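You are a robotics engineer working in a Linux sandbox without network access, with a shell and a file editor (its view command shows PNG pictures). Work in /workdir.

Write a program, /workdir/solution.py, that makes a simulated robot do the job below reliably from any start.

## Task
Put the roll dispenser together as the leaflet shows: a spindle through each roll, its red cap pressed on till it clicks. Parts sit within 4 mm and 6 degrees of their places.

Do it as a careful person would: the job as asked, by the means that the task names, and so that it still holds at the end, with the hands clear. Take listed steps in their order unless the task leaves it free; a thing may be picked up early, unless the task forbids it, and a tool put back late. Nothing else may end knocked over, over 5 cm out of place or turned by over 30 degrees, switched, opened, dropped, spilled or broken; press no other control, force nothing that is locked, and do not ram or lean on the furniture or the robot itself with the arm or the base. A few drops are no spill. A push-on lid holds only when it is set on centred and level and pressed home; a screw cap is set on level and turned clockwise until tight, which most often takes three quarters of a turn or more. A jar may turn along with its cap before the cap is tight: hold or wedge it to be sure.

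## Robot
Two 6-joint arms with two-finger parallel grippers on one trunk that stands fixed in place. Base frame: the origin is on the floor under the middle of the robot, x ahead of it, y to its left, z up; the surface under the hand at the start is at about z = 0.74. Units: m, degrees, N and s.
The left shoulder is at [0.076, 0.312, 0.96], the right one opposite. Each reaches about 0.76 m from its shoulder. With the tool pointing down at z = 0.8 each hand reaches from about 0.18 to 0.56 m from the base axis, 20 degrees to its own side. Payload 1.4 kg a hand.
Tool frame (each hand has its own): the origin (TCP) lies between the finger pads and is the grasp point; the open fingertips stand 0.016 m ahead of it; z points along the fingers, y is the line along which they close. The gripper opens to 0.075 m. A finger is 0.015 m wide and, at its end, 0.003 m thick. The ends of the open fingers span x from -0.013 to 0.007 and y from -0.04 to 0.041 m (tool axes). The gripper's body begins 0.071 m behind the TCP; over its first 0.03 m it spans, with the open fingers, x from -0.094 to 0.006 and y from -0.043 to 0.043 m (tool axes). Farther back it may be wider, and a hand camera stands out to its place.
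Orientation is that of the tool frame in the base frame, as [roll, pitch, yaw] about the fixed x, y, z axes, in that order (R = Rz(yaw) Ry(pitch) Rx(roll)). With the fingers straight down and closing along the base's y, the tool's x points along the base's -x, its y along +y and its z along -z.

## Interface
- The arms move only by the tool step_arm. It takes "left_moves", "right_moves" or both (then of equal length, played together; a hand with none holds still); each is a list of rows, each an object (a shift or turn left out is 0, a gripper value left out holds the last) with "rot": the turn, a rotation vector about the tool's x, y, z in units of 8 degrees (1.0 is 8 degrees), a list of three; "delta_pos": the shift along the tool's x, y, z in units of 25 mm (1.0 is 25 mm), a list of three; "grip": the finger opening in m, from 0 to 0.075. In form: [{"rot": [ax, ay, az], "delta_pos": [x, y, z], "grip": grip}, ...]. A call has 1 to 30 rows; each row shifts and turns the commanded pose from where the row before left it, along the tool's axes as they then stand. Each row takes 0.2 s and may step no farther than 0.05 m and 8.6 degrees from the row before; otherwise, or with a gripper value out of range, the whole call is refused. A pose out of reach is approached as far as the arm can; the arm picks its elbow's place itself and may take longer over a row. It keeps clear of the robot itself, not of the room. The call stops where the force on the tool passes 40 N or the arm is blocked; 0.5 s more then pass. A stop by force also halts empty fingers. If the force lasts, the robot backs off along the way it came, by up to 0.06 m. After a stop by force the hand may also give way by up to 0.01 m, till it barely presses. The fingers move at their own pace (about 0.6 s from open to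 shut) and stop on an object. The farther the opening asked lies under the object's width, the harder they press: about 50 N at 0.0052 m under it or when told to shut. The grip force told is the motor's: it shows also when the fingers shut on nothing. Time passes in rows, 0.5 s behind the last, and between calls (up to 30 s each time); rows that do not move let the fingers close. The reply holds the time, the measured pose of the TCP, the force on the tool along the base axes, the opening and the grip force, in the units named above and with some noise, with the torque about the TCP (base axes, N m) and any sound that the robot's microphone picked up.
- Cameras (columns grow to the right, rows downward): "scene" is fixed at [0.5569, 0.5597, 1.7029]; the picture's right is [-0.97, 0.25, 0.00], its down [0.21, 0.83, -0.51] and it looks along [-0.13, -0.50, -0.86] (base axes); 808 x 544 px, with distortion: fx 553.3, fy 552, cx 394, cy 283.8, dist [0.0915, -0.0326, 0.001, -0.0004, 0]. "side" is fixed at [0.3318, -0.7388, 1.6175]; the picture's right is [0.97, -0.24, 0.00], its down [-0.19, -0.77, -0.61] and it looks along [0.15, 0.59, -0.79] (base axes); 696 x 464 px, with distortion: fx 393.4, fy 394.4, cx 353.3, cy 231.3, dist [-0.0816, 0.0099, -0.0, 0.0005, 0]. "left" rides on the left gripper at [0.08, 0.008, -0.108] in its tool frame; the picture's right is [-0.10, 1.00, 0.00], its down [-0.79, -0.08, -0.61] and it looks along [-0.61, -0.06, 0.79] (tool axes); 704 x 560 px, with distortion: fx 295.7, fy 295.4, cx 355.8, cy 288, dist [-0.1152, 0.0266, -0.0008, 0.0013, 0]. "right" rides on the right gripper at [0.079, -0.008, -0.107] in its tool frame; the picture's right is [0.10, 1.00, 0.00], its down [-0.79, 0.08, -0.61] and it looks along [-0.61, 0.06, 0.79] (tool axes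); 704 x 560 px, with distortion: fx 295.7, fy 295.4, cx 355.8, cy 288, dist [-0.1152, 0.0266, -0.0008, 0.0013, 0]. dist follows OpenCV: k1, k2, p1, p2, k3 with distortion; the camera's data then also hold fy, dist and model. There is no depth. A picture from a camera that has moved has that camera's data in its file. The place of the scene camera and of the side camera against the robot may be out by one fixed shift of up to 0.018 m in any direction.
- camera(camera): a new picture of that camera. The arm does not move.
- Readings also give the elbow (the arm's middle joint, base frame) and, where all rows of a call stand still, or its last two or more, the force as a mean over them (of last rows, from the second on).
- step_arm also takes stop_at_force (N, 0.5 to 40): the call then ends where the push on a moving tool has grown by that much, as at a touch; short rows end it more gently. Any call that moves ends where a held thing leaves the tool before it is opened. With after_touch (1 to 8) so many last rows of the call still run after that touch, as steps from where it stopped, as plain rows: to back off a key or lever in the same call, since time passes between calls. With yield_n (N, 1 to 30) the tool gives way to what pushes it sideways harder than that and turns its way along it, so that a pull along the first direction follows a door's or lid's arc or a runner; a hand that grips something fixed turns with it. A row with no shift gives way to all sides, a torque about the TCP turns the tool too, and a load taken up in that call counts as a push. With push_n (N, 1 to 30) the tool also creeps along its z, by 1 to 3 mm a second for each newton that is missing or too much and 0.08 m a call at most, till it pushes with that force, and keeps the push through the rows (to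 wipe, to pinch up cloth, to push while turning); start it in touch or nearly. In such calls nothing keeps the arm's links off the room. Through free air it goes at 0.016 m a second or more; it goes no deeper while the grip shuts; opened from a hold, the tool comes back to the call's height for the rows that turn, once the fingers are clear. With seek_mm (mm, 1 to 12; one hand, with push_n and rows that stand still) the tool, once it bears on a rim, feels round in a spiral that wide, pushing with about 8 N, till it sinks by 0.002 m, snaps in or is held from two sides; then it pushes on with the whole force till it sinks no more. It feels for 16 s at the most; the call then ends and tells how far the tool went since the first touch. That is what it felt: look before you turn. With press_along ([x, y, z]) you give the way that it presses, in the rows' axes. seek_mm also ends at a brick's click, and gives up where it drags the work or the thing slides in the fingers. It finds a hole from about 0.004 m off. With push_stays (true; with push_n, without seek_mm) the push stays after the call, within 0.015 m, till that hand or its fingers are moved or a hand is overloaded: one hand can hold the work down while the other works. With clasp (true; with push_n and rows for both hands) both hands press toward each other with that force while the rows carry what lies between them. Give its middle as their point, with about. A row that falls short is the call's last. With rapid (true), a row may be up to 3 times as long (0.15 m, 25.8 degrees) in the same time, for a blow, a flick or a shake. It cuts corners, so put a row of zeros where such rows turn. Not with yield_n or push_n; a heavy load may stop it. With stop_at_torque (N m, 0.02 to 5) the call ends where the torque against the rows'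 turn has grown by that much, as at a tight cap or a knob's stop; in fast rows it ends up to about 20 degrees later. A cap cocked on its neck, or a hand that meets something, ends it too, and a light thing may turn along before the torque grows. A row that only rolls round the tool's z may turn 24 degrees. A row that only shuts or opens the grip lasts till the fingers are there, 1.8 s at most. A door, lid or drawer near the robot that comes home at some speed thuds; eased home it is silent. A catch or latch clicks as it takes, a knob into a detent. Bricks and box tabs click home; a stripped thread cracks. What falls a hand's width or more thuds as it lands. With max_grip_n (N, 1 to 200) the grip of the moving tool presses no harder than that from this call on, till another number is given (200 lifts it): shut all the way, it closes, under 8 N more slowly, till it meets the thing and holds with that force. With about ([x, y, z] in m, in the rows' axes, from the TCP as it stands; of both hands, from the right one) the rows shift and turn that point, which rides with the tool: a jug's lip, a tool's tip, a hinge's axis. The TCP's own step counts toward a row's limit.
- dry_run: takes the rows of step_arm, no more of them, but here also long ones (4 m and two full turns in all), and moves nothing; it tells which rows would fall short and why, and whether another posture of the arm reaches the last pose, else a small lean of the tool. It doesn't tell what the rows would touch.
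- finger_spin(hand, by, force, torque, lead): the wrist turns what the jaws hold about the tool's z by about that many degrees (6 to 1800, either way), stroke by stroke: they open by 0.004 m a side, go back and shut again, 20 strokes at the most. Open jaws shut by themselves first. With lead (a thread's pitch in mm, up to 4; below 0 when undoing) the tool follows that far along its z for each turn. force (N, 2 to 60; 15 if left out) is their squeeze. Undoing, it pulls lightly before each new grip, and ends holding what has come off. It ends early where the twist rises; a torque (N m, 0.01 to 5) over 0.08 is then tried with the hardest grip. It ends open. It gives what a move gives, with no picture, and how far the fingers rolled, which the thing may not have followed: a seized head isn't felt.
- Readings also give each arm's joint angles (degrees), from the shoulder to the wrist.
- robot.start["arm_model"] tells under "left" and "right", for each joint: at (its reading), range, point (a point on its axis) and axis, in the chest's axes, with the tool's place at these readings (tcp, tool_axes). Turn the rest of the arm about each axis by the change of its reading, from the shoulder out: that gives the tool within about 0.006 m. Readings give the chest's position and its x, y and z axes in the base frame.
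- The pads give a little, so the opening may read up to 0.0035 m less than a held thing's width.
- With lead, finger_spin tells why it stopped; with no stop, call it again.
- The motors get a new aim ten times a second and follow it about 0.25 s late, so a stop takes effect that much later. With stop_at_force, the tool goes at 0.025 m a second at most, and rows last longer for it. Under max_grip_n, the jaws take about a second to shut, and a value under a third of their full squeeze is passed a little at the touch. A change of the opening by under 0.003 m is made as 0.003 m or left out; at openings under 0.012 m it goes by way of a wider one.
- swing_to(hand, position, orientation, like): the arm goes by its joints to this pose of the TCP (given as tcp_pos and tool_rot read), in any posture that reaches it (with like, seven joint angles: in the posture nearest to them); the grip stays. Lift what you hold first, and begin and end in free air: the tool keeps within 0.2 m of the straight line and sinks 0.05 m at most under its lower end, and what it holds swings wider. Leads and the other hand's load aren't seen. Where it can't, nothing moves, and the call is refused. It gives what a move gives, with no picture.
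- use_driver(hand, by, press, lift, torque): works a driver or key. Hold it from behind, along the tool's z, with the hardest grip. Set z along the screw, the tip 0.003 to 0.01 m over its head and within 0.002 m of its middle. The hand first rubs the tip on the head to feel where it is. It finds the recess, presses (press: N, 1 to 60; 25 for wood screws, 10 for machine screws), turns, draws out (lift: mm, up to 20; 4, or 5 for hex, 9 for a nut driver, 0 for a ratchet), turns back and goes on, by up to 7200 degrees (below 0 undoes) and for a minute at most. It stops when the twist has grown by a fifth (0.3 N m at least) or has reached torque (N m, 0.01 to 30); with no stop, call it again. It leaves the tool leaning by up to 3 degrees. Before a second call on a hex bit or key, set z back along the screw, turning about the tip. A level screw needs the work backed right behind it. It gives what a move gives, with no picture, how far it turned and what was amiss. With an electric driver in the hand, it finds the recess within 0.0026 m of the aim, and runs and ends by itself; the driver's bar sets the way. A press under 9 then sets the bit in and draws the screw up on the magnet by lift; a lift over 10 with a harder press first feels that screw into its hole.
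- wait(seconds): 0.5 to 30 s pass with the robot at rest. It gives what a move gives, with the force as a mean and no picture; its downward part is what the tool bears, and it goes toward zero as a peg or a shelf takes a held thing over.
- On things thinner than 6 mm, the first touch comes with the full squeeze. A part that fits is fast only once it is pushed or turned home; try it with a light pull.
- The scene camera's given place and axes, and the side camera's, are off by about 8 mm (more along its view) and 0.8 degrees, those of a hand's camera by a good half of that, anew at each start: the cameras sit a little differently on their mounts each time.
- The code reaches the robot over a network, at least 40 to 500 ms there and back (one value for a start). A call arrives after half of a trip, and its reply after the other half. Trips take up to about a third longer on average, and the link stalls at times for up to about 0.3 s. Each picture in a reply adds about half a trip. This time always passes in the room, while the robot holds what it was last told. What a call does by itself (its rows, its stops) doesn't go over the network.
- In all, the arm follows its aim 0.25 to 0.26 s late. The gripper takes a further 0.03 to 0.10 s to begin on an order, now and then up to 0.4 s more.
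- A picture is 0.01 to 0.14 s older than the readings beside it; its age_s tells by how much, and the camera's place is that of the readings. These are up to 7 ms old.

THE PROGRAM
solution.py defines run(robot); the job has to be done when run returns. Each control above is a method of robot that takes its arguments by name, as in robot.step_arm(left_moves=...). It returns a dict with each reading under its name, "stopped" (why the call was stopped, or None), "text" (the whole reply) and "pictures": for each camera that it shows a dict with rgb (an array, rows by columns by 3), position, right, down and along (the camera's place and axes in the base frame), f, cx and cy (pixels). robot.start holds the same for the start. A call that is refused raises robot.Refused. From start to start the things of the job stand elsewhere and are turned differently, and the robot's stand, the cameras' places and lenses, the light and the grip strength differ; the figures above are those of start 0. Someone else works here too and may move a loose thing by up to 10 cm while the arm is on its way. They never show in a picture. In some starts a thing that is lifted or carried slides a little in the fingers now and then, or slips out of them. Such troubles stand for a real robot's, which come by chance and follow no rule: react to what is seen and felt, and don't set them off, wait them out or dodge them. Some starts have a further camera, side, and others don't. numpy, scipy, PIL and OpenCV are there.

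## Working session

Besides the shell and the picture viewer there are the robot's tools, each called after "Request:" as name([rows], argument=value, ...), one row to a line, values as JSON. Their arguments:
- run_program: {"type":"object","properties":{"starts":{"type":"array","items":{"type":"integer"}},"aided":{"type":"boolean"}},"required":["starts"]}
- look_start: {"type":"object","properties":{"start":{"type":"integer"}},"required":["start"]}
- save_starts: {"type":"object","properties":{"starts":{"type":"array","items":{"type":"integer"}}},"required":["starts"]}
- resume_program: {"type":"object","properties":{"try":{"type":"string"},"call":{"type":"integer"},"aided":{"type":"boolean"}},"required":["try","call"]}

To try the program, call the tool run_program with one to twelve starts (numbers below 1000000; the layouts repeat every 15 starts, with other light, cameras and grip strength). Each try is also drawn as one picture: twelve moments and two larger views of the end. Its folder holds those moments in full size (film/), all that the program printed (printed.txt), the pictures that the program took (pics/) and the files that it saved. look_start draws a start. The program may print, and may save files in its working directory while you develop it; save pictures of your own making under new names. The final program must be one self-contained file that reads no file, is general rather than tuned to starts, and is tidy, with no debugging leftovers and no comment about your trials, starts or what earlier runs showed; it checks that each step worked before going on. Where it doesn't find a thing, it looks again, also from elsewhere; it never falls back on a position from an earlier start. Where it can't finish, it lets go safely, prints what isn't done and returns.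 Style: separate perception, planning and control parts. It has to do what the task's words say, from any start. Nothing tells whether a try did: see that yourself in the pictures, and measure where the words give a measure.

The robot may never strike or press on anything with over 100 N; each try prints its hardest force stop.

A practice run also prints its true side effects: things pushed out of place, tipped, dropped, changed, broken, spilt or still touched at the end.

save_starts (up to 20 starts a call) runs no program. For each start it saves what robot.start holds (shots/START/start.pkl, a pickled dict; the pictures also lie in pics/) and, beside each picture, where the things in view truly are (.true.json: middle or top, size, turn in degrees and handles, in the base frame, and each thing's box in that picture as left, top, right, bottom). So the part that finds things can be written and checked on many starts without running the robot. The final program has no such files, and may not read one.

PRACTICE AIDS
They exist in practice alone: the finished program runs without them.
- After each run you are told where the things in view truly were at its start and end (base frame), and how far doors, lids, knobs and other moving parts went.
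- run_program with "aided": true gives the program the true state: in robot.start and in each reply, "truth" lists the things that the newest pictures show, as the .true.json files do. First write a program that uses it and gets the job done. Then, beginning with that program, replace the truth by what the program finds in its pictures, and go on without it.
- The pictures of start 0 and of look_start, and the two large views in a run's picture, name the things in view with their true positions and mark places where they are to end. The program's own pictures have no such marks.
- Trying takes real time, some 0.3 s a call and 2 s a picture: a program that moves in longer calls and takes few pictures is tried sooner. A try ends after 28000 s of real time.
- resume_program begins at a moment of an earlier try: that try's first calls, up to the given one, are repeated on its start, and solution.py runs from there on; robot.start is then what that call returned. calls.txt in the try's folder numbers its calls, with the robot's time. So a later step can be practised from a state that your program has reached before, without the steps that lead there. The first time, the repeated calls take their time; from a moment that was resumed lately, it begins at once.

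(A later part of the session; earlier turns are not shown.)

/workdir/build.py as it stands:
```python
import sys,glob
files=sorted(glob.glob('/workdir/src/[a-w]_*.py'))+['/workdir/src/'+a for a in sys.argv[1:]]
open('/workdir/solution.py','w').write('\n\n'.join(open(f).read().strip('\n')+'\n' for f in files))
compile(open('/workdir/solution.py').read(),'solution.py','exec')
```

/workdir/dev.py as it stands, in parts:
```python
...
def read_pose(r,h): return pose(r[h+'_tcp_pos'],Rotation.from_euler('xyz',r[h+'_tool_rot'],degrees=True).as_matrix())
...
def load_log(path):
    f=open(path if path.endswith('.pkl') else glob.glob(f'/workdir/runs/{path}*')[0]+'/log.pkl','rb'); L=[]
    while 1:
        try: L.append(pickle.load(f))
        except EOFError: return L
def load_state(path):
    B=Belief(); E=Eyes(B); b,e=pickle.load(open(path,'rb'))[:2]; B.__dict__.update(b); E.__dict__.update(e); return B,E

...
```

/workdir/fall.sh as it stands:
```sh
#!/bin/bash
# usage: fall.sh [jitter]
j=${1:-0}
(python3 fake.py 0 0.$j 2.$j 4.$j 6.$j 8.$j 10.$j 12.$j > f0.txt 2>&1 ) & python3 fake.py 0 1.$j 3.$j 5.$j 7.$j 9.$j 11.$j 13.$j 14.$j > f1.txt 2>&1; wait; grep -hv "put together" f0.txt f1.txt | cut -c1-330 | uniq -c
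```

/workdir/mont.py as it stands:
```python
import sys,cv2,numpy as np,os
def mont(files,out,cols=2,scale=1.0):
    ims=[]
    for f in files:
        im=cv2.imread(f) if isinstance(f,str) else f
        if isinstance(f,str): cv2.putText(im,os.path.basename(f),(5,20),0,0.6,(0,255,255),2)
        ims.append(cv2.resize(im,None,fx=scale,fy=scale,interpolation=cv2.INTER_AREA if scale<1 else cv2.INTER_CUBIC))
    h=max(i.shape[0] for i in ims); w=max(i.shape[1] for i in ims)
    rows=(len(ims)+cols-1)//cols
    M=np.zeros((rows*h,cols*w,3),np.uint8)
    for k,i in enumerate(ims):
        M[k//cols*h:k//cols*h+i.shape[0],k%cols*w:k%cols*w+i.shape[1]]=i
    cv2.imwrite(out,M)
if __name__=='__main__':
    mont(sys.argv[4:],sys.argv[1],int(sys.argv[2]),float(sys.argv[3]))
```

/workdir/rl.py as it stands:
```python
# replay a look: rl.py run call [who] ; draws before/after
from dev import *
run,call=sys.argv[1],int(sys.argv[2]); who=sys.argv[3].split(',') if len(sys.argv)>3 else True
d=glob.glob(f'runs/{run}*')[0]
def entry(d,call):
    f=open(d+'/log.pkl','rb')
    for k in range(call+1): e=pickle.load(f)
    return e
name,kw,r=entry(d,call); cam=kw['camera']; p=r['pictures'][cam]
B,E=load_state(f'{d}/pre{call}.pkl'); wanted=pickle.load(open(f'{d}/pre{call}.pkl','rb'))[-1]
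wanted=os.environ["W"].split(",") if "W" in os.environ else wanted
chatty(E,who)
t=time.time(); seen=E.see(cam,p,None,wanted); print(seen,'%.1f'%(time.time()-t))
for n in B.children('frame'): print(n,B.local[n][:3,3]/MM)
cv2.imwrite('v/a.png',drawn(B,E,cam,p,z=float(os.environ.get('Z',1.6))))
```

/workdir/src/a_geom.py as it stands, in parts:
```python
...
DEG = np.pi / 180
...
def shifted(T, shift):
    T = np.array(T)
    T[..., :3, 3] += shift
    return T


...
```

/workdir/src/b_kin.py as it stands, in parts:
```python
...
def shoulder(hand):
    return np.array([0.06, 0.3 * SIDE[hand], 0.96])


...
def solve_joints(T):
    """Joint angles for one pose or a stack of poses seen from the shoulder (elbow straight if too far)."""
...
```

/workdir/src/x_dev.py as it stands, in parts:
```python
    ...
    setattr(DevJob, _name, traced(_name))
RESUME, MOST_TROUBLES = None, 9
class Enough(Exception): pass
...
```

```bash
cd /workdir; grep -n "wrist_force" fake.py | head -3; python3 build.py x_dev.py; time ./fall.sh
```

```text
      6 Setback: 'right_wrist_force'
      1 Not done: setting up the frame, laying in the green roll, laying in the white roll, laying in the brown roll, fitting spindle 1, fitting spindle 2, fitting spindle 3, fitting cap 1, fitting cap 2, fitting cap 3, fitting the guide bar
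      1 == 0: t 170 calls 76 pics 18 compute 19 (worst 10.9) real~9 min frame [329.  37.] -177 takes 0 
      6 Setback: 'right_wrist_force'
      1 Not done: setting up the frame, laying in the green roll, laying in the white roll, laying in the brown roll, fitting spindle 1, fitting spindle 2, fitting spindle 3, fitting cap 1, fitting cap 2, fitting cap 3, fitting the guide bar
      1 == 2: t 161 calls 76 pics 18 compute 15 (worst 8.1) real~9 min frame [553. -29.] -92 takes 0 
      6 Setback: 'left_wrist_force'
      1 Not done: setting up the frame, laying in the green roll, laying in the white roll, laying in the brown roll, fitting spindle 1, fitting spindle 2, fitting spindle 3, fitting cap 1, fitting cap 2, fitting cap 3, fitting the guide bar
      1 == 4: t 173 calls 76 pics 18 compute 18 (worst 9.0) real~10 min frame [ 493. -258.] -93 takes 0 
      6 Setback: 'left_wrist_force'
      1 Not done: setting up the frame, laying in the green roll, laying in the white roll, laying in the brown roll, fitting spindle 1, fitting spindle 2, fitting spindle 3, fitting cap 1, fitting cap 2, fitting cap 3, fitting the guide bar
      1 == 6: t 160 calls 76 pics 18 compute 16 (worst 7.4) real~9 min frame [530. 171.] -94 takes 0 
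      6 Setback: 'left_wrist_force'
      1 Not done: setting up the frame, laying in the green roll, laying in the white roll, laying in the brown roll, fitting spindle 1, fitting spindle 2, fitting spindle 3, fitting cap 1, fitting cap 2, fitting cap 3, fitting the guide bar
      1 == 8: t 163 calls 76 pics 18 compute 18 (worst 9.0) real~9 min frame [545. 224.] 93 takes 0 
      6 Setback: 'left_wrist_force'
      1 Not done: setting up the frame, laying in the green roll, laying in the white roll, laying in the brown roll, fitting spindle 1, fitting spindle 2, fitting spindle 3, fitting cap 1, fitting cap 2, fitting cap 3, fitting the guide bar
      1 == 10: t 164 calls 76 pics 18 compute 14 (worst 6.6) real~9 min frame [453. 291.] -1 takes 0 
      6 Setback: 'right_wrist_force'
      1 Not done: setting up the frame, laying in the green roll, laying in the white roll, laying in the brown roll, fitting spindle 1, fitting spindle 2, fitting spindle 3, fitting cap 1, fitting cap 2, fitting cap 3, fitting the guide bar
      1 == 12: t 164 calls 76 pics 18 compute 16 (worst 7.4) real~9 min frame [576.  28.] -95 takes 0 
      6 Setback: 'left_wrist_force'
      1 Not done: setting up the frame, laying in the green roll, laying in the white roll, laying in the brown roll, fitting spindle 1, fitting spindle 2, fitting spindle 3, fitting cap 1, fitting cap 2, fitting cap 3, fitting the guide bar
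      1 == 1: t 152 calls 76 pics 18 compute 13 (worst 5.9) real~9 min frame [512. 250.] -85 takes 0 
      6 Setback: 'left_wrist_force'
      1 Not done: setting up the frame, laying in the green roll, laying in the white roll, laying in the brown roll, fitting spindle 1, fitting spindle 2, fitting spindle 3, fitting cap 1, fitting cap 2, fitting cap 3, fitting the guide bar
      1 == 3: t 153 calls 76 pics 18 compute 14 (worst 6.3) real~9 min frame [506.  87.] -82 takes 0 
      6 Setback: 'right_wrist_force'
      1 Not done: setting up the frame, laying in the green roll, laying in the white roll, laying in the brown roll, fitting spindle 1, fitting spindle 2, fitting spindle 3, fitting cap 1, fitting cap 2, fitting cap 3, fitting the guide bar
      1 == 5: t 162 calls 76 pics 18 compute 34 (worst 16.6) real~9 min frame [ 359. -227.] 93 takes 0 
      6 Setback: 'left_wrist_force'
      1 Not done: setting up the frame, laying in the green roll, laying in the white roll, laying in the brown roll, fitting spindle 1, fitting spindle 2, fitting spindle 3, fitting cap 1, fitting cap 2, fitting cap 3, fitting the guide bar
      1 == 7: t 165 calls 76 pics 18 compute 14 (worst 7.7) real~9 min frame [534.  27.] -89 takes 0 
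      6 Setback: 'left_wrist_force'
      1 Not done: setting up the frame, laying in the green roll, laying in the white roll, laying in the brown roll, fitting spindle 1, fitting spindle 2, fitting spindle 3, fitting cap 1, fitting cap 2, fitting cap 3, fitting the guide bar
      1 == 9: t 153 calls 75 pics 18 compute 14 (worst 6.3) real~9 min frame [503.  91.] -80 takes 0 
      6 Setback: 'right_wrist_force'
      1 Not done: setting up the frame, laying in the green roll, laying in the white roll, laying in the brown roll, fitting spindle 1, fitting spindle 2, fitting spindle 3, fitting cap 1, fitting cap 2, fitting cap 3, fitting the guide bar
      1 == 11: t 157 calls 75 pics 18 compute 18 (worst 10.2) real~9 min frame [ 528. -159.] -87 takes 0 
      6 Setback: 'left_wrist_force'
      1 Not done: setting up the frame, laying in the green roll, laying in the white roll, laying in the brown roll, fitting spindle 1, fitting spindle 2, fitting spindle 3, fitting cap 1, fitting cap 2, fitting cap 3, fitting the guide bar
      1 == 13: t 160 calls 76 pics 18 compute 14 (worst 6.2) real~9 min frame [570.  47.] -91 takes 0 
      6 Setback: 'right_wrist_force'
      1 Not done: setting up the frame, laying in the green roll, laying in the white roll, laying in the brown roll, fitting spindle 1, fitting spindle 2, fitting spindle 3, fitting cap 1, fitting cap 2, fitting cap 3, fitting the guide bar
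      1 == 14: t 161 calls 76 pics 18 compute 17 (worst 7.9) real~9 min frame [ 553. -210.] -97 takes 0 
real	2m25.020s
user	4m3.489s
sys	0m21.043s
```

```bash
cd /workdir; grep -n "_width" fake.py | cut -c1-220; grep -n "def look\|def see" -A8 fake.py | cut -c1-220 | head -30
```

```text
37:            r[h+'_tcp_pos']=s.tool[h][:3,3]; r[h+'_tool_rot']=Rotation.from_matrix(s.tool[h][:3,:3]).as_euler('xyz',degrees=True); r[h+'_width']=s.w[h]
103:    def see(s,name,picture,tool=None,wanted=()):
104-        B,R=s.B,s.R; seen=set(); R.t+=1.2
105-        if name in HANDS: B.put('camera '+name,name,R.mount[name],spread(1,.1))
106-        else: B.table_top=TOPS[R.layout]
107-        for n in THINGS:
108-            T=R.P[n]
109-            if name in HANDS:
110-                p=apply(inverse(R.tool[name]@R.mount[name])@T,SH[n].patches[0][0])
111-                if ((p[:,2]>0.03)&(abs(p[:,0])<1.3*p[:,2])&(abs(p[:,1])<p[:,2])).mean()<0.3: continue
```

```bash
cd /workdir; sed -i "37s/$/; r[h+'_wrist_force']=[0,0,0]/" fake.py; time ./fall.sh | cut -c1-200
```

```text
      1 == 0: t 516 calls 263 pics 51 compute 20 (worst 11.3) real~24 min frame [395.  40.] -84 takes 15 
      1 == 2: t 486 calls 249 pics 48 compute 16 (worst 9.1) real~23 min frame [365.  40.] -84 takes 14 {('fit_bar', 'bar', 'frame'): -0.9}
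      1 == 4: t 546 calls 276 pics 54 compute 21 (worst 9.3) real~26 min frame [ 455. -160.] -96 takes 16 
      1 == 6: t 514 calls 259 pics 51 compute 21 (worst 8.3) real~24 min frame [365. 240.] -72 takes 15 {('fit_bar', 'bar', 'frame'): -0.9}
      1 == 8: t 606 calls 298 pics 59 compute 33 (worst 13.1) real~28 min frame [425. 340.] -108 takes 18 {('fit_cap', 'left', 'spindle 2'): -1.0}
      1 == 10: t 608 calls 298 pics 60 compute 24 (worst 7.7) real~28 min frame [365. 340.] -96 takes 18 
      1 == 12: t 483 calls 249 pics 48 compute 19 (worst 9.4) real~23 min frame [380.  60.] -72 takes 14 
      1 == 1: t 560 calls 283 pics 57 compute 15 (worst 5.6) real~26 min frame [440. 300.] -108 takes 17 
      1 == 3: t 528 calls 269 pics 53 compute 16 (worst 6.3) real~25 min frame [350. 120.] -84 takes 15 {('hook', 'right', 'bar'): -1.2, ('fit_bar', 'bar', 'frame'): -0.9}
      1 == 5: t 546 calls 273 pics 53 compute 29 (worst 16.6) real~26 min frame [ 350. -180.] -78 takes 16 
      1 == 7: t 513 calls 261 pics 51 compute 21 (worst 8.4) real~24 min frame [410. 100.] -66 takes 15 
      1 == 9: t 506 calls 258 pics 51 compute 21 (worst 9.8) real~24 min frame [380. 100.] -102 takes 15 
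      1 == 11: t 580 calls 287 pics 57 compute 31 (worst 14.7) real~27 min frame [ 365. -220.] -114 takes 17 {('shift', 'right', 'table'): -0.2}
      1 == 13: t 476 calls 247 pics 48 compute 18 (worst 8.8) real~23 min frame [425. 100.] -78 takes 14 {('fit_bar', 'bar', 'frame'): -0.1}
      1 == 14: t 619 calls 306 pics 60 compute 28 (worst 10.9) real~29 min frame [ 470. -140.] -96 takes 18 {('fit_bar', 'bar', 'frame'): -0.7}
real	4m12.803s
user	6m14.293s
sys	0m21.027s
```

```bash
cd /workdir; rm -rf old/src_m; cp -r src old/src_m; python3 build.py x_dev.py; sed -i "s|^RESUME, MOST_TROUBLES = None, 9|RESUME, MOST_TROUBLES = '/workdir/runs/020_start80/step258.pkl', 9|" solution.py; grep -n "^RESUME" solution.py; df -h /workdir | tail -1; du -sh runs
```

```text
3057:RESUME, MOST_TROUBLES = '/workdir/runs/020_start80/step258.pkl', 9
/dev/vda        252G  8.8G   73G  11% /
6.9G	runs
```

Request:
resume_program(try="020_start80", call=258, aided=true)

```text
start 80: the program ran to its end; ended at 742 s after 114 calls; force stops 0; side effects: none; picture: runs/021_start80/film.png
truly, at the start (base frame, m): dispenser frame middle [0.359, -0.227, 0.769], turned 93.0 degrees; baking paper refill middle [0.553, -0.114, 0.762], turned -92.0 degrees; cling film refill middle [0.62, -0.061, 0.762], turned -91.0 degrees; food bag refill middle [0.466, 0.202, 0.762], turned -178.0 degrees; spindle middle [0.351, -0.517, 0.761], turned -24.0 degrees; spindle middle [0.406, -0.541, 0.761], turned -24.0 degrees; spindle middle [0.461, -0.566, 0.761], turned -24.0 degrees; guide bar middle [0.542, -0.806, 0.751], turned 177.0 degrees; end cap middle [0.345, 0.057, 0.754], turned -23.0 degrees; end cap middle [0.445, 0.137, 0.754], turned 17.0 degrees; end cap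 middle [0.571, 0.088, 0.754], turned -6.0 degrees; red label screen middle [0.457, 0.475, 0.746], turned -85.0 degrees; yellow label screen middle [0.542, 0.497, 0.746], turned -93.0 degrees; spindle rest middle [0.41, -0.531, 0.752], turned -114.0 degrees
truly, at the end (base frame, m): dispenser frame middle [0.325, -0.125, 0.769], turned -103.0 degrees; baking paper refill middle [0.283, -0.115, 0.776], turned 77.0 degrees; cling film refill middle [0.341, -0.127, 0.776], turned 77.0 degrees; food bag refill middle [0.4, -0.141, 0.776], turned 77.0 degrees; spindle middle [0.398, -0.146, 0.776], turned -13.0 degrees; spindle middle [0.34, -0.133, 0.776], turned -13.0 degrees; spindle middle [0.281, -0.119, 0.776], turned -13.0 degrees; guide bar middle [0.238, -0.105, 0.765], turned -103.0 degrees; end cap middle [0.428, -0.018, 0.776], turned -13.0 degrees; end cap middle [0.369, -0.005, 0.776], turned -13.0 degrees; end cap middle [0.311, 0.008, 0.776], turned 167.0 degrees; spindle rest middle [0.41, -0.531, 0.752], turned -114.0 degrees; red label screen middle [0.457, 0.475, 0.746], turned -85.0 degrees; yellow label screen middle [0.542, 0.497, 0.746], turned -93.0 degrees
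truly, parts that move: sample box inner wall turns from 90 (shut) to 0 (open) degrees: -0 at the start, -0 to -0 on the way, -0 at the end
Setback Trouble('the right hand has no clear way') call 12
The dispenser is put together.
```

```bash
cd /workdir; head -50 runs/021_start80/trace.txt | cut -c1-200; grep -n "====\|TROUBLE\|END\|snap\|click" runs/021_start80/trace.txt | cut -c1-200
```

```text
==== fit_cap() after call 0 t496
  1 t499 approach>go>travel L n7 at[584 135 809] F[1 1 0] w44.8 lead[0 0 0 0 0 0] push0   
2 LOOK left by approach 4.5s frame:9,-3,2/0 rest:5,-7,0/0 white:9,-2,1/0 brown:9,-2,1/0 bar:4,-10,0/0 s3:10,-4,2/-1 c1:13,-5,0/-1 c2:11,-3,0/0 c3:10,-4,0/-1
  3 t504 go>settle>line L n1 at[583 135 810] F[3 0 0] w44.8 lead[0 0 0 0 0 0] push0   
  4 t505 go>settle>line L n1 at[585 133 811] F[-2  0  0] w44.8 lead[ 0  1 -1  1  0  0] push0   
5 LOOK left by approach 4.0s frame:4,-6,2/-1 rest:5,-7,0/0 brown:4,-4,1/-1 bar:4,-10,0/0 s3:4,-7,2/-2 c1:13,-5,0/-1 c2:8,-6,0/-1 c3:7,-9,0/-2
  6 t511 close_in>descend>line L n3 at[581 110 782] F[ 3 -1 -1] w44.8 lead[0 0 0 0 0 0] push0   
  7 t512 descend>settle>line L n1 at[584 110 784] F[ 1  0 -1] w44.8 lead[0 0 0 0 0 0] push0   
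  8 t514 close_in>descend>line L n3 at[586  92 761] F[-6  2  1] w44.8 lead[0 0 0 0 0 0] push0   
  9 t515 descend>settle>line L n1 at[585  91 761] F[2 0 0] w44.8 lead[ 0 -1  2 -1  0  0] push0   
  10 t516 descend>settle>line L n1 at[585  91 761] F[-5  1  1] w44.8 lead[0 0 0 0 1 0] push0   
  11 t517 take>close_in>grip L n1 at[584  91 760] F[-1  1  1] w26.8 lead[ 0 -1  1 -1  1  0] push0   
  12 t519 fetch>lift>line L n5 at[582  92 815] F[4 0 1] w26.8 lead[ 0 -2  2 -2  1  0] push0   
TROUBLE Trouble('the right hand has no clear way') ['attempt', 'method', 'fit_cap', 'hold_knob', 'approach', 'go']
  13 t522 attempt>empty_hand>exert L n1 at[582  92 815] F[ 4 -2 -1] w26.8 lead[ 0 -1  2 -1  0  0] push0   
  14 t525 lay_down>go>travel L n5 at[579  96 818] F[-4  2  2] w26.8 lead[0 0 0 1 0 0] push0   
15 LOOK left by lay_down 7.2s c1:70,-20,51/13 ['LOST', 'bar']
  16 t534 empty_hand>lay_down>line L n3 at[572  97 769] F[-1  0  1] w26.8 lead[0 0 0 0 0 0] push0   
  17 t535 empty_hand>lay_down>line L n2 at[576  97 759] F[-6  3  6] w26.8 lead[ 0  0  0 -1  0  0] push0   
  18 t536 lay_down>let_go>grip L n1 at[577  96 758] F[-1  0  1] w43.8 lead[0 0 0 0 0 0] push0   
  19 t538 let_go>back_off>line L n5 at[557 132 806] F[ 4 -1 -1] w43.8 lead[ 0  0  0  1 -1  0] push0   
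20 LOOK left by lay_down 2.2s frame:9,-2,2/0 rest:6,-6,0/0 green:9,-3,1/-1 brown:9,-1,1/0 bar:-170,77,0/72 c1:14,-2,0/179 c2:10,-1,0/0 c3:10,-3,0/-1
  21 t542 attempt>empty_hand>exert R n1 at[ 315 -288  843] F[ 0  1 -1] w41.8 lead[0 0 0 0 0 0] push0   
  22 t545 park>retire>travel L n13 at[271 420 968] F[2 1 1] w43.8 lead[0 0 0 1 0 0] push0   
  23 t549 park>retire>travel R n14 at[ 272 -420  971] F[-1  2 -1] w41.8 lead[0 0 0 0 0 0] push0   
24 LOOK scene by take_stock 2.3s frame:10,-3,2/0 rest:7,-5,0/0 green:10,-3,1/0 bar:6,-8,0/-1 s1:10,-2,2/0 c1:14,-3,0/179 c3:11,-4,0/-1
25 LOOK side by take_stock 2.3s frame:10,-3,2/0 rest:7,-5,1/0 green:10,-3,1/0 white:10,-3,1/0 brown:10,-2,1/0 bar:6,-8,0/-1 s1:10,-3,2/0 s2:9,-2,2/0 s3:11,-4,2/-1 c1:14,-3,0/179 c2:11,-3,0/-1 c3:11,-3
==== fit_cap() after call 25 t549
  26 t558 approach>go>travel L n13 at[552 131 807] F[-4  0  1] w43.8 lead[ 0  0  0 -1  0  0] push0   
27 LOOK left by approach 1.8s frame:10,-3,2/0 rest:7,-5,1/0 brown:10,-2,1/0 bar:6,-8,0/-1 c1:14,-3,0/179 c2:11,-3,0/0 c3:11,-3,0/-1
  28 t561 close_in>descend>line L n3 at[562 112 782] F[-4  1  1] w43.8 lead[0 0 0 0 0 0] push0   
  29 t562 close_in>descend>line L n3 at[573  94 758] F[-3  0  1] w43.8 lead[0 0 0 0 0 0] push0   
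  30 t564 take>close_in>grip L n1 at[575  94 758] F[0 0 1] w27.2 lead[ 0  0 -1  1  0  0] push0   
  31 t566 fetch>lift>line L n5 at[573  94 814] F[ 1  1 -1] w27.2 lead[ 0  0 -1  1  0  0] push0   
  32 t569 approach>go>travel R n14 at[ 267 -279  841] F[0 0 0] w44.8 lead[ 0  0  0 -1  0  0] push0   
33 LOOK right by approach 2.1s frame:10,-3,2/0 green:10,-3,1/0 white:10,-3,1/0 brown:10,-2,1/0 s1:10,-2,2/0 s2:9,-1,2/0 s3:11,-2,2/-1
  34 t573 close_in>descend>line R n3 at[ 265 -259  810] F[-1  0  2] w44.8 lead[ 0  1  0 -1  0 -1] push0   
  35 t574 close_in>descend>line R n3 at[ 263 -246  782] F[-1  0  2] w44.8 lead[ 0  1  0 -1  0  0] push0   
  36 t576 hold_knob>close_in>grip R n1 at[ 263 -246  781] F[-2 -1  4] w26.8 lead[ 0  0  0 -1  0 -1] push0   
  37 t579 press_cap>go>travel L n9 at[329  37 814] F[-1  0  0] w27.0 lead[0 0 0 0 0 0] push0 on frame [-152.9  -43.2   66.7] [57.3  0.3 -0.6]  
  38 t580 fit_cap>press_cap>line L n4 at[328  37 781] F[-1  0  1] w27.0 lead[ 0  0  0  0 -1  0] push0 on frame [-152.9  -44.    34.6] [57.3  0.2 -0.6]  
39 LOOK left by press_cap 2.2s frame:10,-3,2/0 green:10,-3,1/0 bar:6,-8,0/-1 c1:10,-3,0/162 c2:11,-2,0/-1 c3:11,-3,0/-1
  40 t584 fit_cap>press_cap>line L n1 at[326  35 781] F[0 1 1] w27.0 lead[0 0 0 0 0 0] push0 on frame [-150.1  -46.1   35.2] [57.3 -0.1  0.1]  
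  41 t585 settle_load>settle>line L n1 at[328  31 782] F[-2  2  1] w27.0 lead[ 0  0 -1  1  0  0] push0 on frame [-146.9  -43.2   35.7] [57.3 -0.4  0.2]  
  42 t586 settle_load>settle>line L n1 at[329  31 782] F[-1  1  0] w27.0 lead[0 0 0 1 0 0] push0 on frame [-146.9  -42.4   36. ] [57.3  0.   0.2]  
  43 t587 settle_load>settle>line L n1 at[328  34 780] F[ 2 -1 -1] w27.0 lead[0 0 0 0 0 0] push0 on frame [-149.   -44.5   34.1] [57.3  0.  -0. ]  
  44 t589 press_cap>push_on>line L n5 at[323  18 781] F[ 2  0 -1] w27.0 lead[ 0  0  0  0 -1  0] push0 on frame [-132.8  -45.4   35. ] [57.3  0.2 -0.6]  
  45 t590 press_cap>push_on>exert L n2 at[321  12 784] F[ 2  2 -2] w27.0 lead[0 0 0 0 1 0] push4 on frame [-126.6  -45.8   38.1] [57.3 -0.4  0.8]  
  45 t590 press_cap>push_on>exert R n2 at[ 263 -245  782] F[-2 -9  0] w26.8 lead[ 0  0  0 -1  0 -1] push4   
  46 t591 press_cap>push_on>exert L n2 at[321  11 785] F[ 3  8 -2] w27.0 lead[0 0 0 0 1 0] push8 on frame [-125.1  -45.8   38.7] [57.3 -0.6  1. ]  
1:==== fit_cap() after call 0 t496
14:TROUBLE Trouble('the right hand has no clear way') ['attempt', 'method', 'fit_cap', 'hold_knob', 'approach', 'go']
28:==== fit_cap() after call 25 t549
56:  49 t595 press_cap>push_on>exert L n2 at[320   7 786] F[ 2 20 -2] w27.2 lead[1 0 0 1 1 0] push19 on frame [-121.3  -46.2   40.4] [57.3 -1.2  1.7]  snap
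57:  49 t595 press_cap>push_on>exert R n2 at[ 263 -243  783] F[ -4 -24  -1] w26.8 lead[ 0  0  0 -1  0 -1] push19   snap
65:==== fit_bar() after call 55 t602
80:==== look_for_fallen('bar',) after call 69 t630
109:==== adjust('green roll', 0) after call 97 t704
120:==== inspect() after call 107 t720
128:END 114 leaflet:(729,-397,740/-76) frame:10,-3,1/0 rest:6,-5,1/0 green:10,-3,0/0 white:9,-2,1/0 brown:10,-1,1/0 bar:10,-1,1/-1 s1:9,-3,1/0 s2:8,-1,1/0 s3:11,-2,2/-1 c1:11,-2,-1/180 c2:12,-2,-1/-1 
```

```bash
cd /workdir; cat > t66.py <<'E'
from dev import *
L=load_log('021_start80')
for k in (0,1,2,4,5,8,10,12,14,15,19,20,26,27,29,31,37,39):
    r=L[k][2]
    if 'left_tcp_pos' not in r: continue
    T=read_pose(r,'left'); q=solve_joints(shifted(T,-shoulder('left')))
    print(k,L[k][0],np.array(r['left_joint angles']),(q/DEG).round(1),np.array(r['left_tool_rot']))
for k in (2,5,15,20,24,27,39):
    B,E=load_state(f'runs/021_start80/pre{k}.pkl'); print(k,B.local['joints left']/DEG,np.sqrt(np.diag(B.cov)[B.slot['joints left']])/DEG)
E
python3 t66.py; sed -n 65,108p runs/021_start80/trace.txt | cut -c1-210
```

```text
0 start [ 30.8  33.9   0.   96.9  40.9  57.2 -73.4] [-30.8  33.9  96.9  40.9 -32.8 -73.4] [-179.    33.7   73.6]
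1 step_arm [ 10.5  70.    0.   37.1  67.5  51.8 -89.4] [-10.5  70.   37.2  67.4 -38.2 -89.4] [173.7  38.1  76.1]
4 step_arm [ 10.9  69.2   0.   40.3  66.3  51.6 -89.6] [-10.9  69.2  40.3  66.2 -38.4 -89.6] [174.9  38.3  76.3]
8 step_arm [ 15.2  75.3   0.   37.7  57.3  52.  -84. ] [-15.2  75.4  37.6  57.4 -38.  -84. ] [172.4  38.4  74.8]
10 step_arm [ 15.4  74.5   0.   39.4  56.   52.3 -83.5] [-15.3  74.6  39.2  56.1 -37.7 -83.6] [172.3  38.2  75. ]
12 step_arm [ 15.2  74.3   0.   27.4  69.8  52.3 -83.6] [-15.2  74.1  27.6  69.7 -37.8 -83.6] [174.1  38.2  76.2]
14 step_arm [ 17.   51.6   0.   73.6  24.5  64.8 -40.3] [-17.   51.6  73.6  24.5 -25.2 -40.4] [176.6  38.5 114.5]
19 step_arm [ 13.8  47.6   0.   83.   22.3  63.9 -42.6] [-13.8  47.6  83.1  22.2 -26.1 -42.6] [178.6  36.9 116.8]
26 step_arm [ 14.   46.7   0.   84.2  22.7  63.7 -42.9] [-14.   46.7  84.2  22.6 -26.2 -42.9] [179.1  36.5 116.6]
29 step_arm [ 17.4  58.1   0.   75.2  18.3  65.1 -39.9] [-17.4  58.1  75.3  18.2 -24.9 -39.8] [178.6  37.  115.9]
31 step_arm [ 17.3  51.9   0.   73.4  25.8  65.1 -39.4] [-17.3  51.8  73.5  25.7 -24.9 -39.4] [178.4  37.4 116.2]
37 step_arm [ 34.6  25.1   0.  117.6  23.5  54.2 -67.2] [-34.6  25.2 117.6  23.5 -35.8 -67.3] [180.   38.   73.7]
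2 [-0.35  1.09 -1.27 -2.82 -1.55  5.04] [0.46 0.23 0.28 0.27 0.12 0.25]
5 [-0.11  0.64 -2.06 -3.43 -1.51  5.01] [0.48 0.5  0.94 0.59 0.18 0.34]
15 [ 0.01  0.89 -0.74 -2.86 -1.52  4.9 ] [0.48 0.58 1.1  0.69 0.18 0.35]
20 [ 0.01  0.88 -0.72 -2.87 -1.52  4.9 ] [0.48 0.58 1.1  0.69 0.18 0.34]
24 [ 0.    0.95 -0.9  -2.74 -1.67  4.88] [0.46 0.38 0.65 0.46 0.16 0.3 ]
27 [-0.08  1.12 -1.15 -2.76 -1.65  5.06] [0.46 0.34 0.54 0.41 0.16 0.28]
39 [-0.05  1.11 -1.27 -2.64 -1.65  5.04] [0.45 0.3  0.46 0.36 0.15 0.26]
==== fit_bar() after call 55 t602
  56 t611 approach>go>travel R n19 at[ 457 -790  808] F[-3  4  0] w35.8 lead[ 0  0  0 -1  0  0] push0   
57 LOOK right by approach 0.7s rest:7,-5,1/0 bar:7,-8,0/-1
  58 t614 close_in>descend>line R n3 at[ 483 -803  783] F[-4  5  1] w35.8 lead[0 0 0 0 0 0] push0   
  59 t615 close_in>descend>line R n5 at[ 503 -811  764] F[-4  5  1] w35.8 lead[0 0 0 0 0 0] push0   
  60 t616 descend>settle>line R n1 at[ 503 -810  763] F[-4  4  1] w35.8 lead[ 0 -1  2 -1  0  0] push0   
  61 t618 take>close_in>grip R n1 at[ 504 -810  763] F[-2  3  1] w19.4 lead[0 0 1 0 0 0] push0   
  62 t619 shift>lift>line R n5 at[ 501 -808  815] F[ 0 -2 -2] w19.2 lead[ 0 -1  1 -1  0  0] push0   
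  63 t623 lay_down>go>travel R n14 at[ 553 -379  816] F[-2 -1  0] w19.2 lead[ 0  0  0 -1 -1  0] push0   
64 LOOK right by lay_down 0.7s rest:7,-5,1/0 bar:8,-8,-1/-1
  65 t626 shift>lay_down>line R n3 at[ 557 -379  772] F[-1  0  0] w19.2 lead[ 0  1  0 -1 -1  0] push0   
  66 t627 shift>lay_down>line R n2 at[ 558 -380  758] F[-1  0  1] w19.2 lead[ 0  0  0 -1 -1  0] push0   
  67 t628 lay_down>let_go>grip R n1 at[ 558 -380  758] F[0 0 0] w36.2 lead[ 0  0  0  0 -1  0] push0   
  68 t630 let_go>back_off>line R n5 at[ 536 -339  804] F[ 0  0 -1] w36.2 lead[ 0  0  0  1  0 -1] push0   
69 LOOK right by lay_down 3.4s rest:7,-5,1/0 ['MISSED', 'bar']
==== look_for_fallen('bar',) after call 69 t630
  70 t637 park>retire>travel L n14 at[271 421 967] F[-1 -1 -2] w42.0 lead[0 0 0 1 1 0] push0   
  71 t640 park>retire>travel R n11 at[ 271 -422  969] F[1 0 0] w36.2 lead[0 0 0 0 0 0] push0   
72 LOOK scene by look_from_afar 2.2s frame:10,-3,2/0 rest:7,-5,1/0 green:10,-4,1/-1 bar:9,-6,0/0 s1:10,-2,2/0 c3:11,-4,-1/-1
73 LOOK side by look_from_afar 1.9s frame:10,-3,2/0 rest:7,-5,1/0 green:10,-3,1/-1 white:10,-3,1/0 brown:10,-2,1/0 bar:9,-6,0/0 s1:10,-3,2/0 s2:9,-2,2/0 s3:11,-3,2/-1 c1:11,-1,0/180 c2:12,-3,-1/-1 c3:12,-3,-1/-
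  74 t648 look_at>go>travel R n11 at[ 535 -318  984] F[-4 -1 -1] w75.0 lead[0 0 0 0 0 0] push0   
75 LOOK right by look_at 17.8s frame:10,-3,2/0 rest:5,-6,1/0 brown:10,-2,1/0 bar:7,-7,4/-1 s1:10,-3,1/0 s2:9,-2,1/0 s3:11,-3,2/-1
  76 t671 approach>go>travel R n19 at[ 568 -403  830] F[-5  2  0] w36.0 lead[0 0 0 0 0 0] push0   
77 LOOK right by approach 0.8s rest:5,-6,1/0 bar:7,-7,1/-1
  78 t674 close_in>descend>line R n3 at[ 574 -407  792] F[0 0 1] w36.0 lead[ 0  0  0  0 -1  0] push0   
  79 t675 close_in>descend>line R n3 at[ 577 -417  764] F[-4  0  1] w36.0 lead[ 0  0  0 -1 -1  0] push0   
  80 t676 take>close_in>grip R n1 at[ 578 -417  764] F[-4  1  1] w19.2 lead[ 0  0  0 -1 -1  0] push0   
  81 t678 fetch>lift>line R n5 at[ 577 -418  819] F[ 0 -1 -2] w19.2 lead[ 0  0  0  0 -1  0] push0   
  82 t682 line_up>go>travel R n18 at[ 249 -113  831] F[0 0 1] w19.2 lead[ 0  1  0 -1  0  0] push0 on frame [-89.3 -87.3  78.3] [ 90.6 -87.7  77.7]  
83 LOOK right by line_up 1.9s frame:10,-3,2/0 green:10,-3,1/-1 white:10,-3,1/0 brown:10,-1,1/0 bar:10,-3,1/0
  84 t686 settle_load>settle>line R n1 at[ 249 -110  827] F[-1 -2  0] w19.2 lead[0 1 0 0 0 0] push0 on frame [-90.8 -88.5  72.9] [ 89.2 -87.3  72.4]  
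  85 t687 settle_load>settle>line R n1 at[ 248 -110  827] F[ 1  2 -2] w19.2 lead[ 0  1  0  0  0 -1] push0 on frame [-90.7 -89.6  73.6] [ 89.3 -88.4  72.9]  
  86 t688 method>fit_bar>line R n3 at[ 246 -112  807] F[0 0 0] w19.2 lead[ 0  1  0 -1  0  0] push0 on frame [-88.4 -91.2  53.3] [ 91.6 -89.9  53.2]  
87 LOOK right by fit_bar 2.4s frame:10,-3,2/0 green:10,-3,0/-1 white:9,-3,1/0 brown:10,-2,1/0 bar:10,-2,0/-1
  88 t692 method>fit_bar>line R n2 at[ 248 -111  799] F[ 0 -1  0] w19.2 lead[ 0  1  0 -1  0  0] push0 on frame [-90.  -89.2  44.3] [ 90.  -88.6  44.3]  
  89 t693 settle_load>settle>line R n1 at[ 248 -111  799] F[-2 -2  0] w19.2 lead[ 0  1  0 -1  0 -1] push0 on frame [-90.  -88.3  44.1] [ 90.  -88.3  44.4]  
  90 t694 settle_load>settle>line R n1 at[ 248 -111  799] F[-1  0 -2] w19.2 lead[ 0  0  0 -1  0 -1] push0 on frame [-90.1 -88.3  44.4] [ 89.9 -88.3  44.7]  
  91 t695 settle_load>settle>line R n1 at[ 246 -111  800] F[ 2  0 -1] w19.2 lead[ 0  1  0 -1  0 -1] push0 on frame [-89.4 -90.   45.4] [ 90.6 -90.4  44.5]  
  92 t696 method>fit_bar>line R n4 at[ 248 -111  784] F[-1 -2  0] w19.2 lead[ 0  1  0 -1  0  0] push0 on frame [-89.5 -88.7  28.7] [ 90.5 -89.2  29.7]  
  93 t698 method>fit_bar>line R n2 at[ 248 -110  777] F[ 0 -3 10] w19.2 lead[ 0  1  0 -1  0  0] push0 on frame [-90.6 -88.9  22.5] [ 89.4 -89.3  22.9]  
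94 LOOK right by fit_bar 1.6s frame:10,-3,2/0 green:10,-3,0/-1 white:9,-2,1/-1 brown:10,-1,1/0 bar:11,-1,0/0
  95 t702 fit_bar>let_go>grip R n1 at[ 249 -110  778] F[0 0 0] w26.2 lead[ 0  1  0 -1  0  0] push0   
  96 t704 let_go>back_off>line R n5 at[ 244 -129  841] F[ 0  0 -2] w26.2 lead[0 0 0 0 0 0] push0   
97 LOOK right by confirm 2.2s frame:10,-3,1/0 green:10,-3,1/-1 white:9,-3,1/-1 brown:10,-1,1/-1 bar:10,-1,1/-1
```

```bash
cd /workdir; python3 rl.py 021_start80 69 bar | cut -c1-150 | head; cp v/a.png v/b.png; python3 rl.py 021_start80 20 bar | cut -c1-150 | head -20; python3 - <<'E'
import cv2,numpy as np
a,b=cv2.imread('/workdir/v/b.png'),cv2.imread('/workdir/v/a.png')
cv2.imwrite('/workdir/v/m.png',cv2.resize(np.hstack([a,b]),None,fx=0.75,fy=0.75,interpolation=cv2.INTER_AREA))
E
```

```text
    bar right sd5.5 104 m0.57 c0.88 e32 sh1.00 surp 13.3 [ 587.81 -433.28  751.77] 119
    bar right sd5.5 104 m0.57 c0.88 e32 sh1.00 surp 13.3 [ 587.81 -433.28  751.77] 119
    bar right sd12.5 88 m0.53 c0.97 e22 sh1.00 surp 101.5 [ 598.26 -452.47  749.64] 120
    bar right sd7.8 99 m0.60 c0.90 e35 sh1.00 surp 5.3 [ 587.8  -428.98  747.94] 120
    bar right sd7.8 99 m0.60 c0.90 e35 sh1.00 surp 5.3 [ 587.8  -428.98  747.94] 120
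    bar right sd12.9 88 m0.60 c0.98 e32 sh1.00 surp 73.8 [ 596.42 -443.83  752.36] 120
    bar right sd9.8 88 m0.52 c0.97 e21 sh1.00 surp 19.3 [ 598.39 -452.6   749.63] 120
    bar right sd9.8 88 m0.52 c0.97 e21 sh1.00 surp 9.2 [ 598.48 -452.78  749.56] 120
    bar right sd10.1 182 m0.37 c0.84 e-2 sh1.00 surp 28.2 [ 553.08 -888.3   753.83] -14
    bar right sd10.2 129 m0.53 c0.79 e28 sh0.94 surp 37.5 [ 556.05 -913.39  755.04] -2
    bar left sd10.1 24 m0.79 c0.77 e15 sh0.67 surp 2.7 [ 371.11 -734.5   750.17] 79
    bar left sd10.1 34 m0.85 c0.88 e25 sh0.83 surp 8.5 [ 371.12 -732.75  750.72] 69
{'brown roll', 'green roll', 'frame', 'rest', 'cap 3', 'cap 1', 'leaflet', 'bar', 'cap 2'} 2.4
green roll [-2.23 76.56 35.17]
white roll [-2.43 15.49 35.33]
brown roll [ -1.49 -43.5   35.08]
spindle 1 [ 2.9  75.07 36.8 ]
spindle 2 [ 4.19 15.46 36.45]
spindle 3 [  5.52 -43.57  36.32]
cap 2 [-128.47   16.21   33.91]
cap 3 [-127.39   76.53   33.6 ]
```

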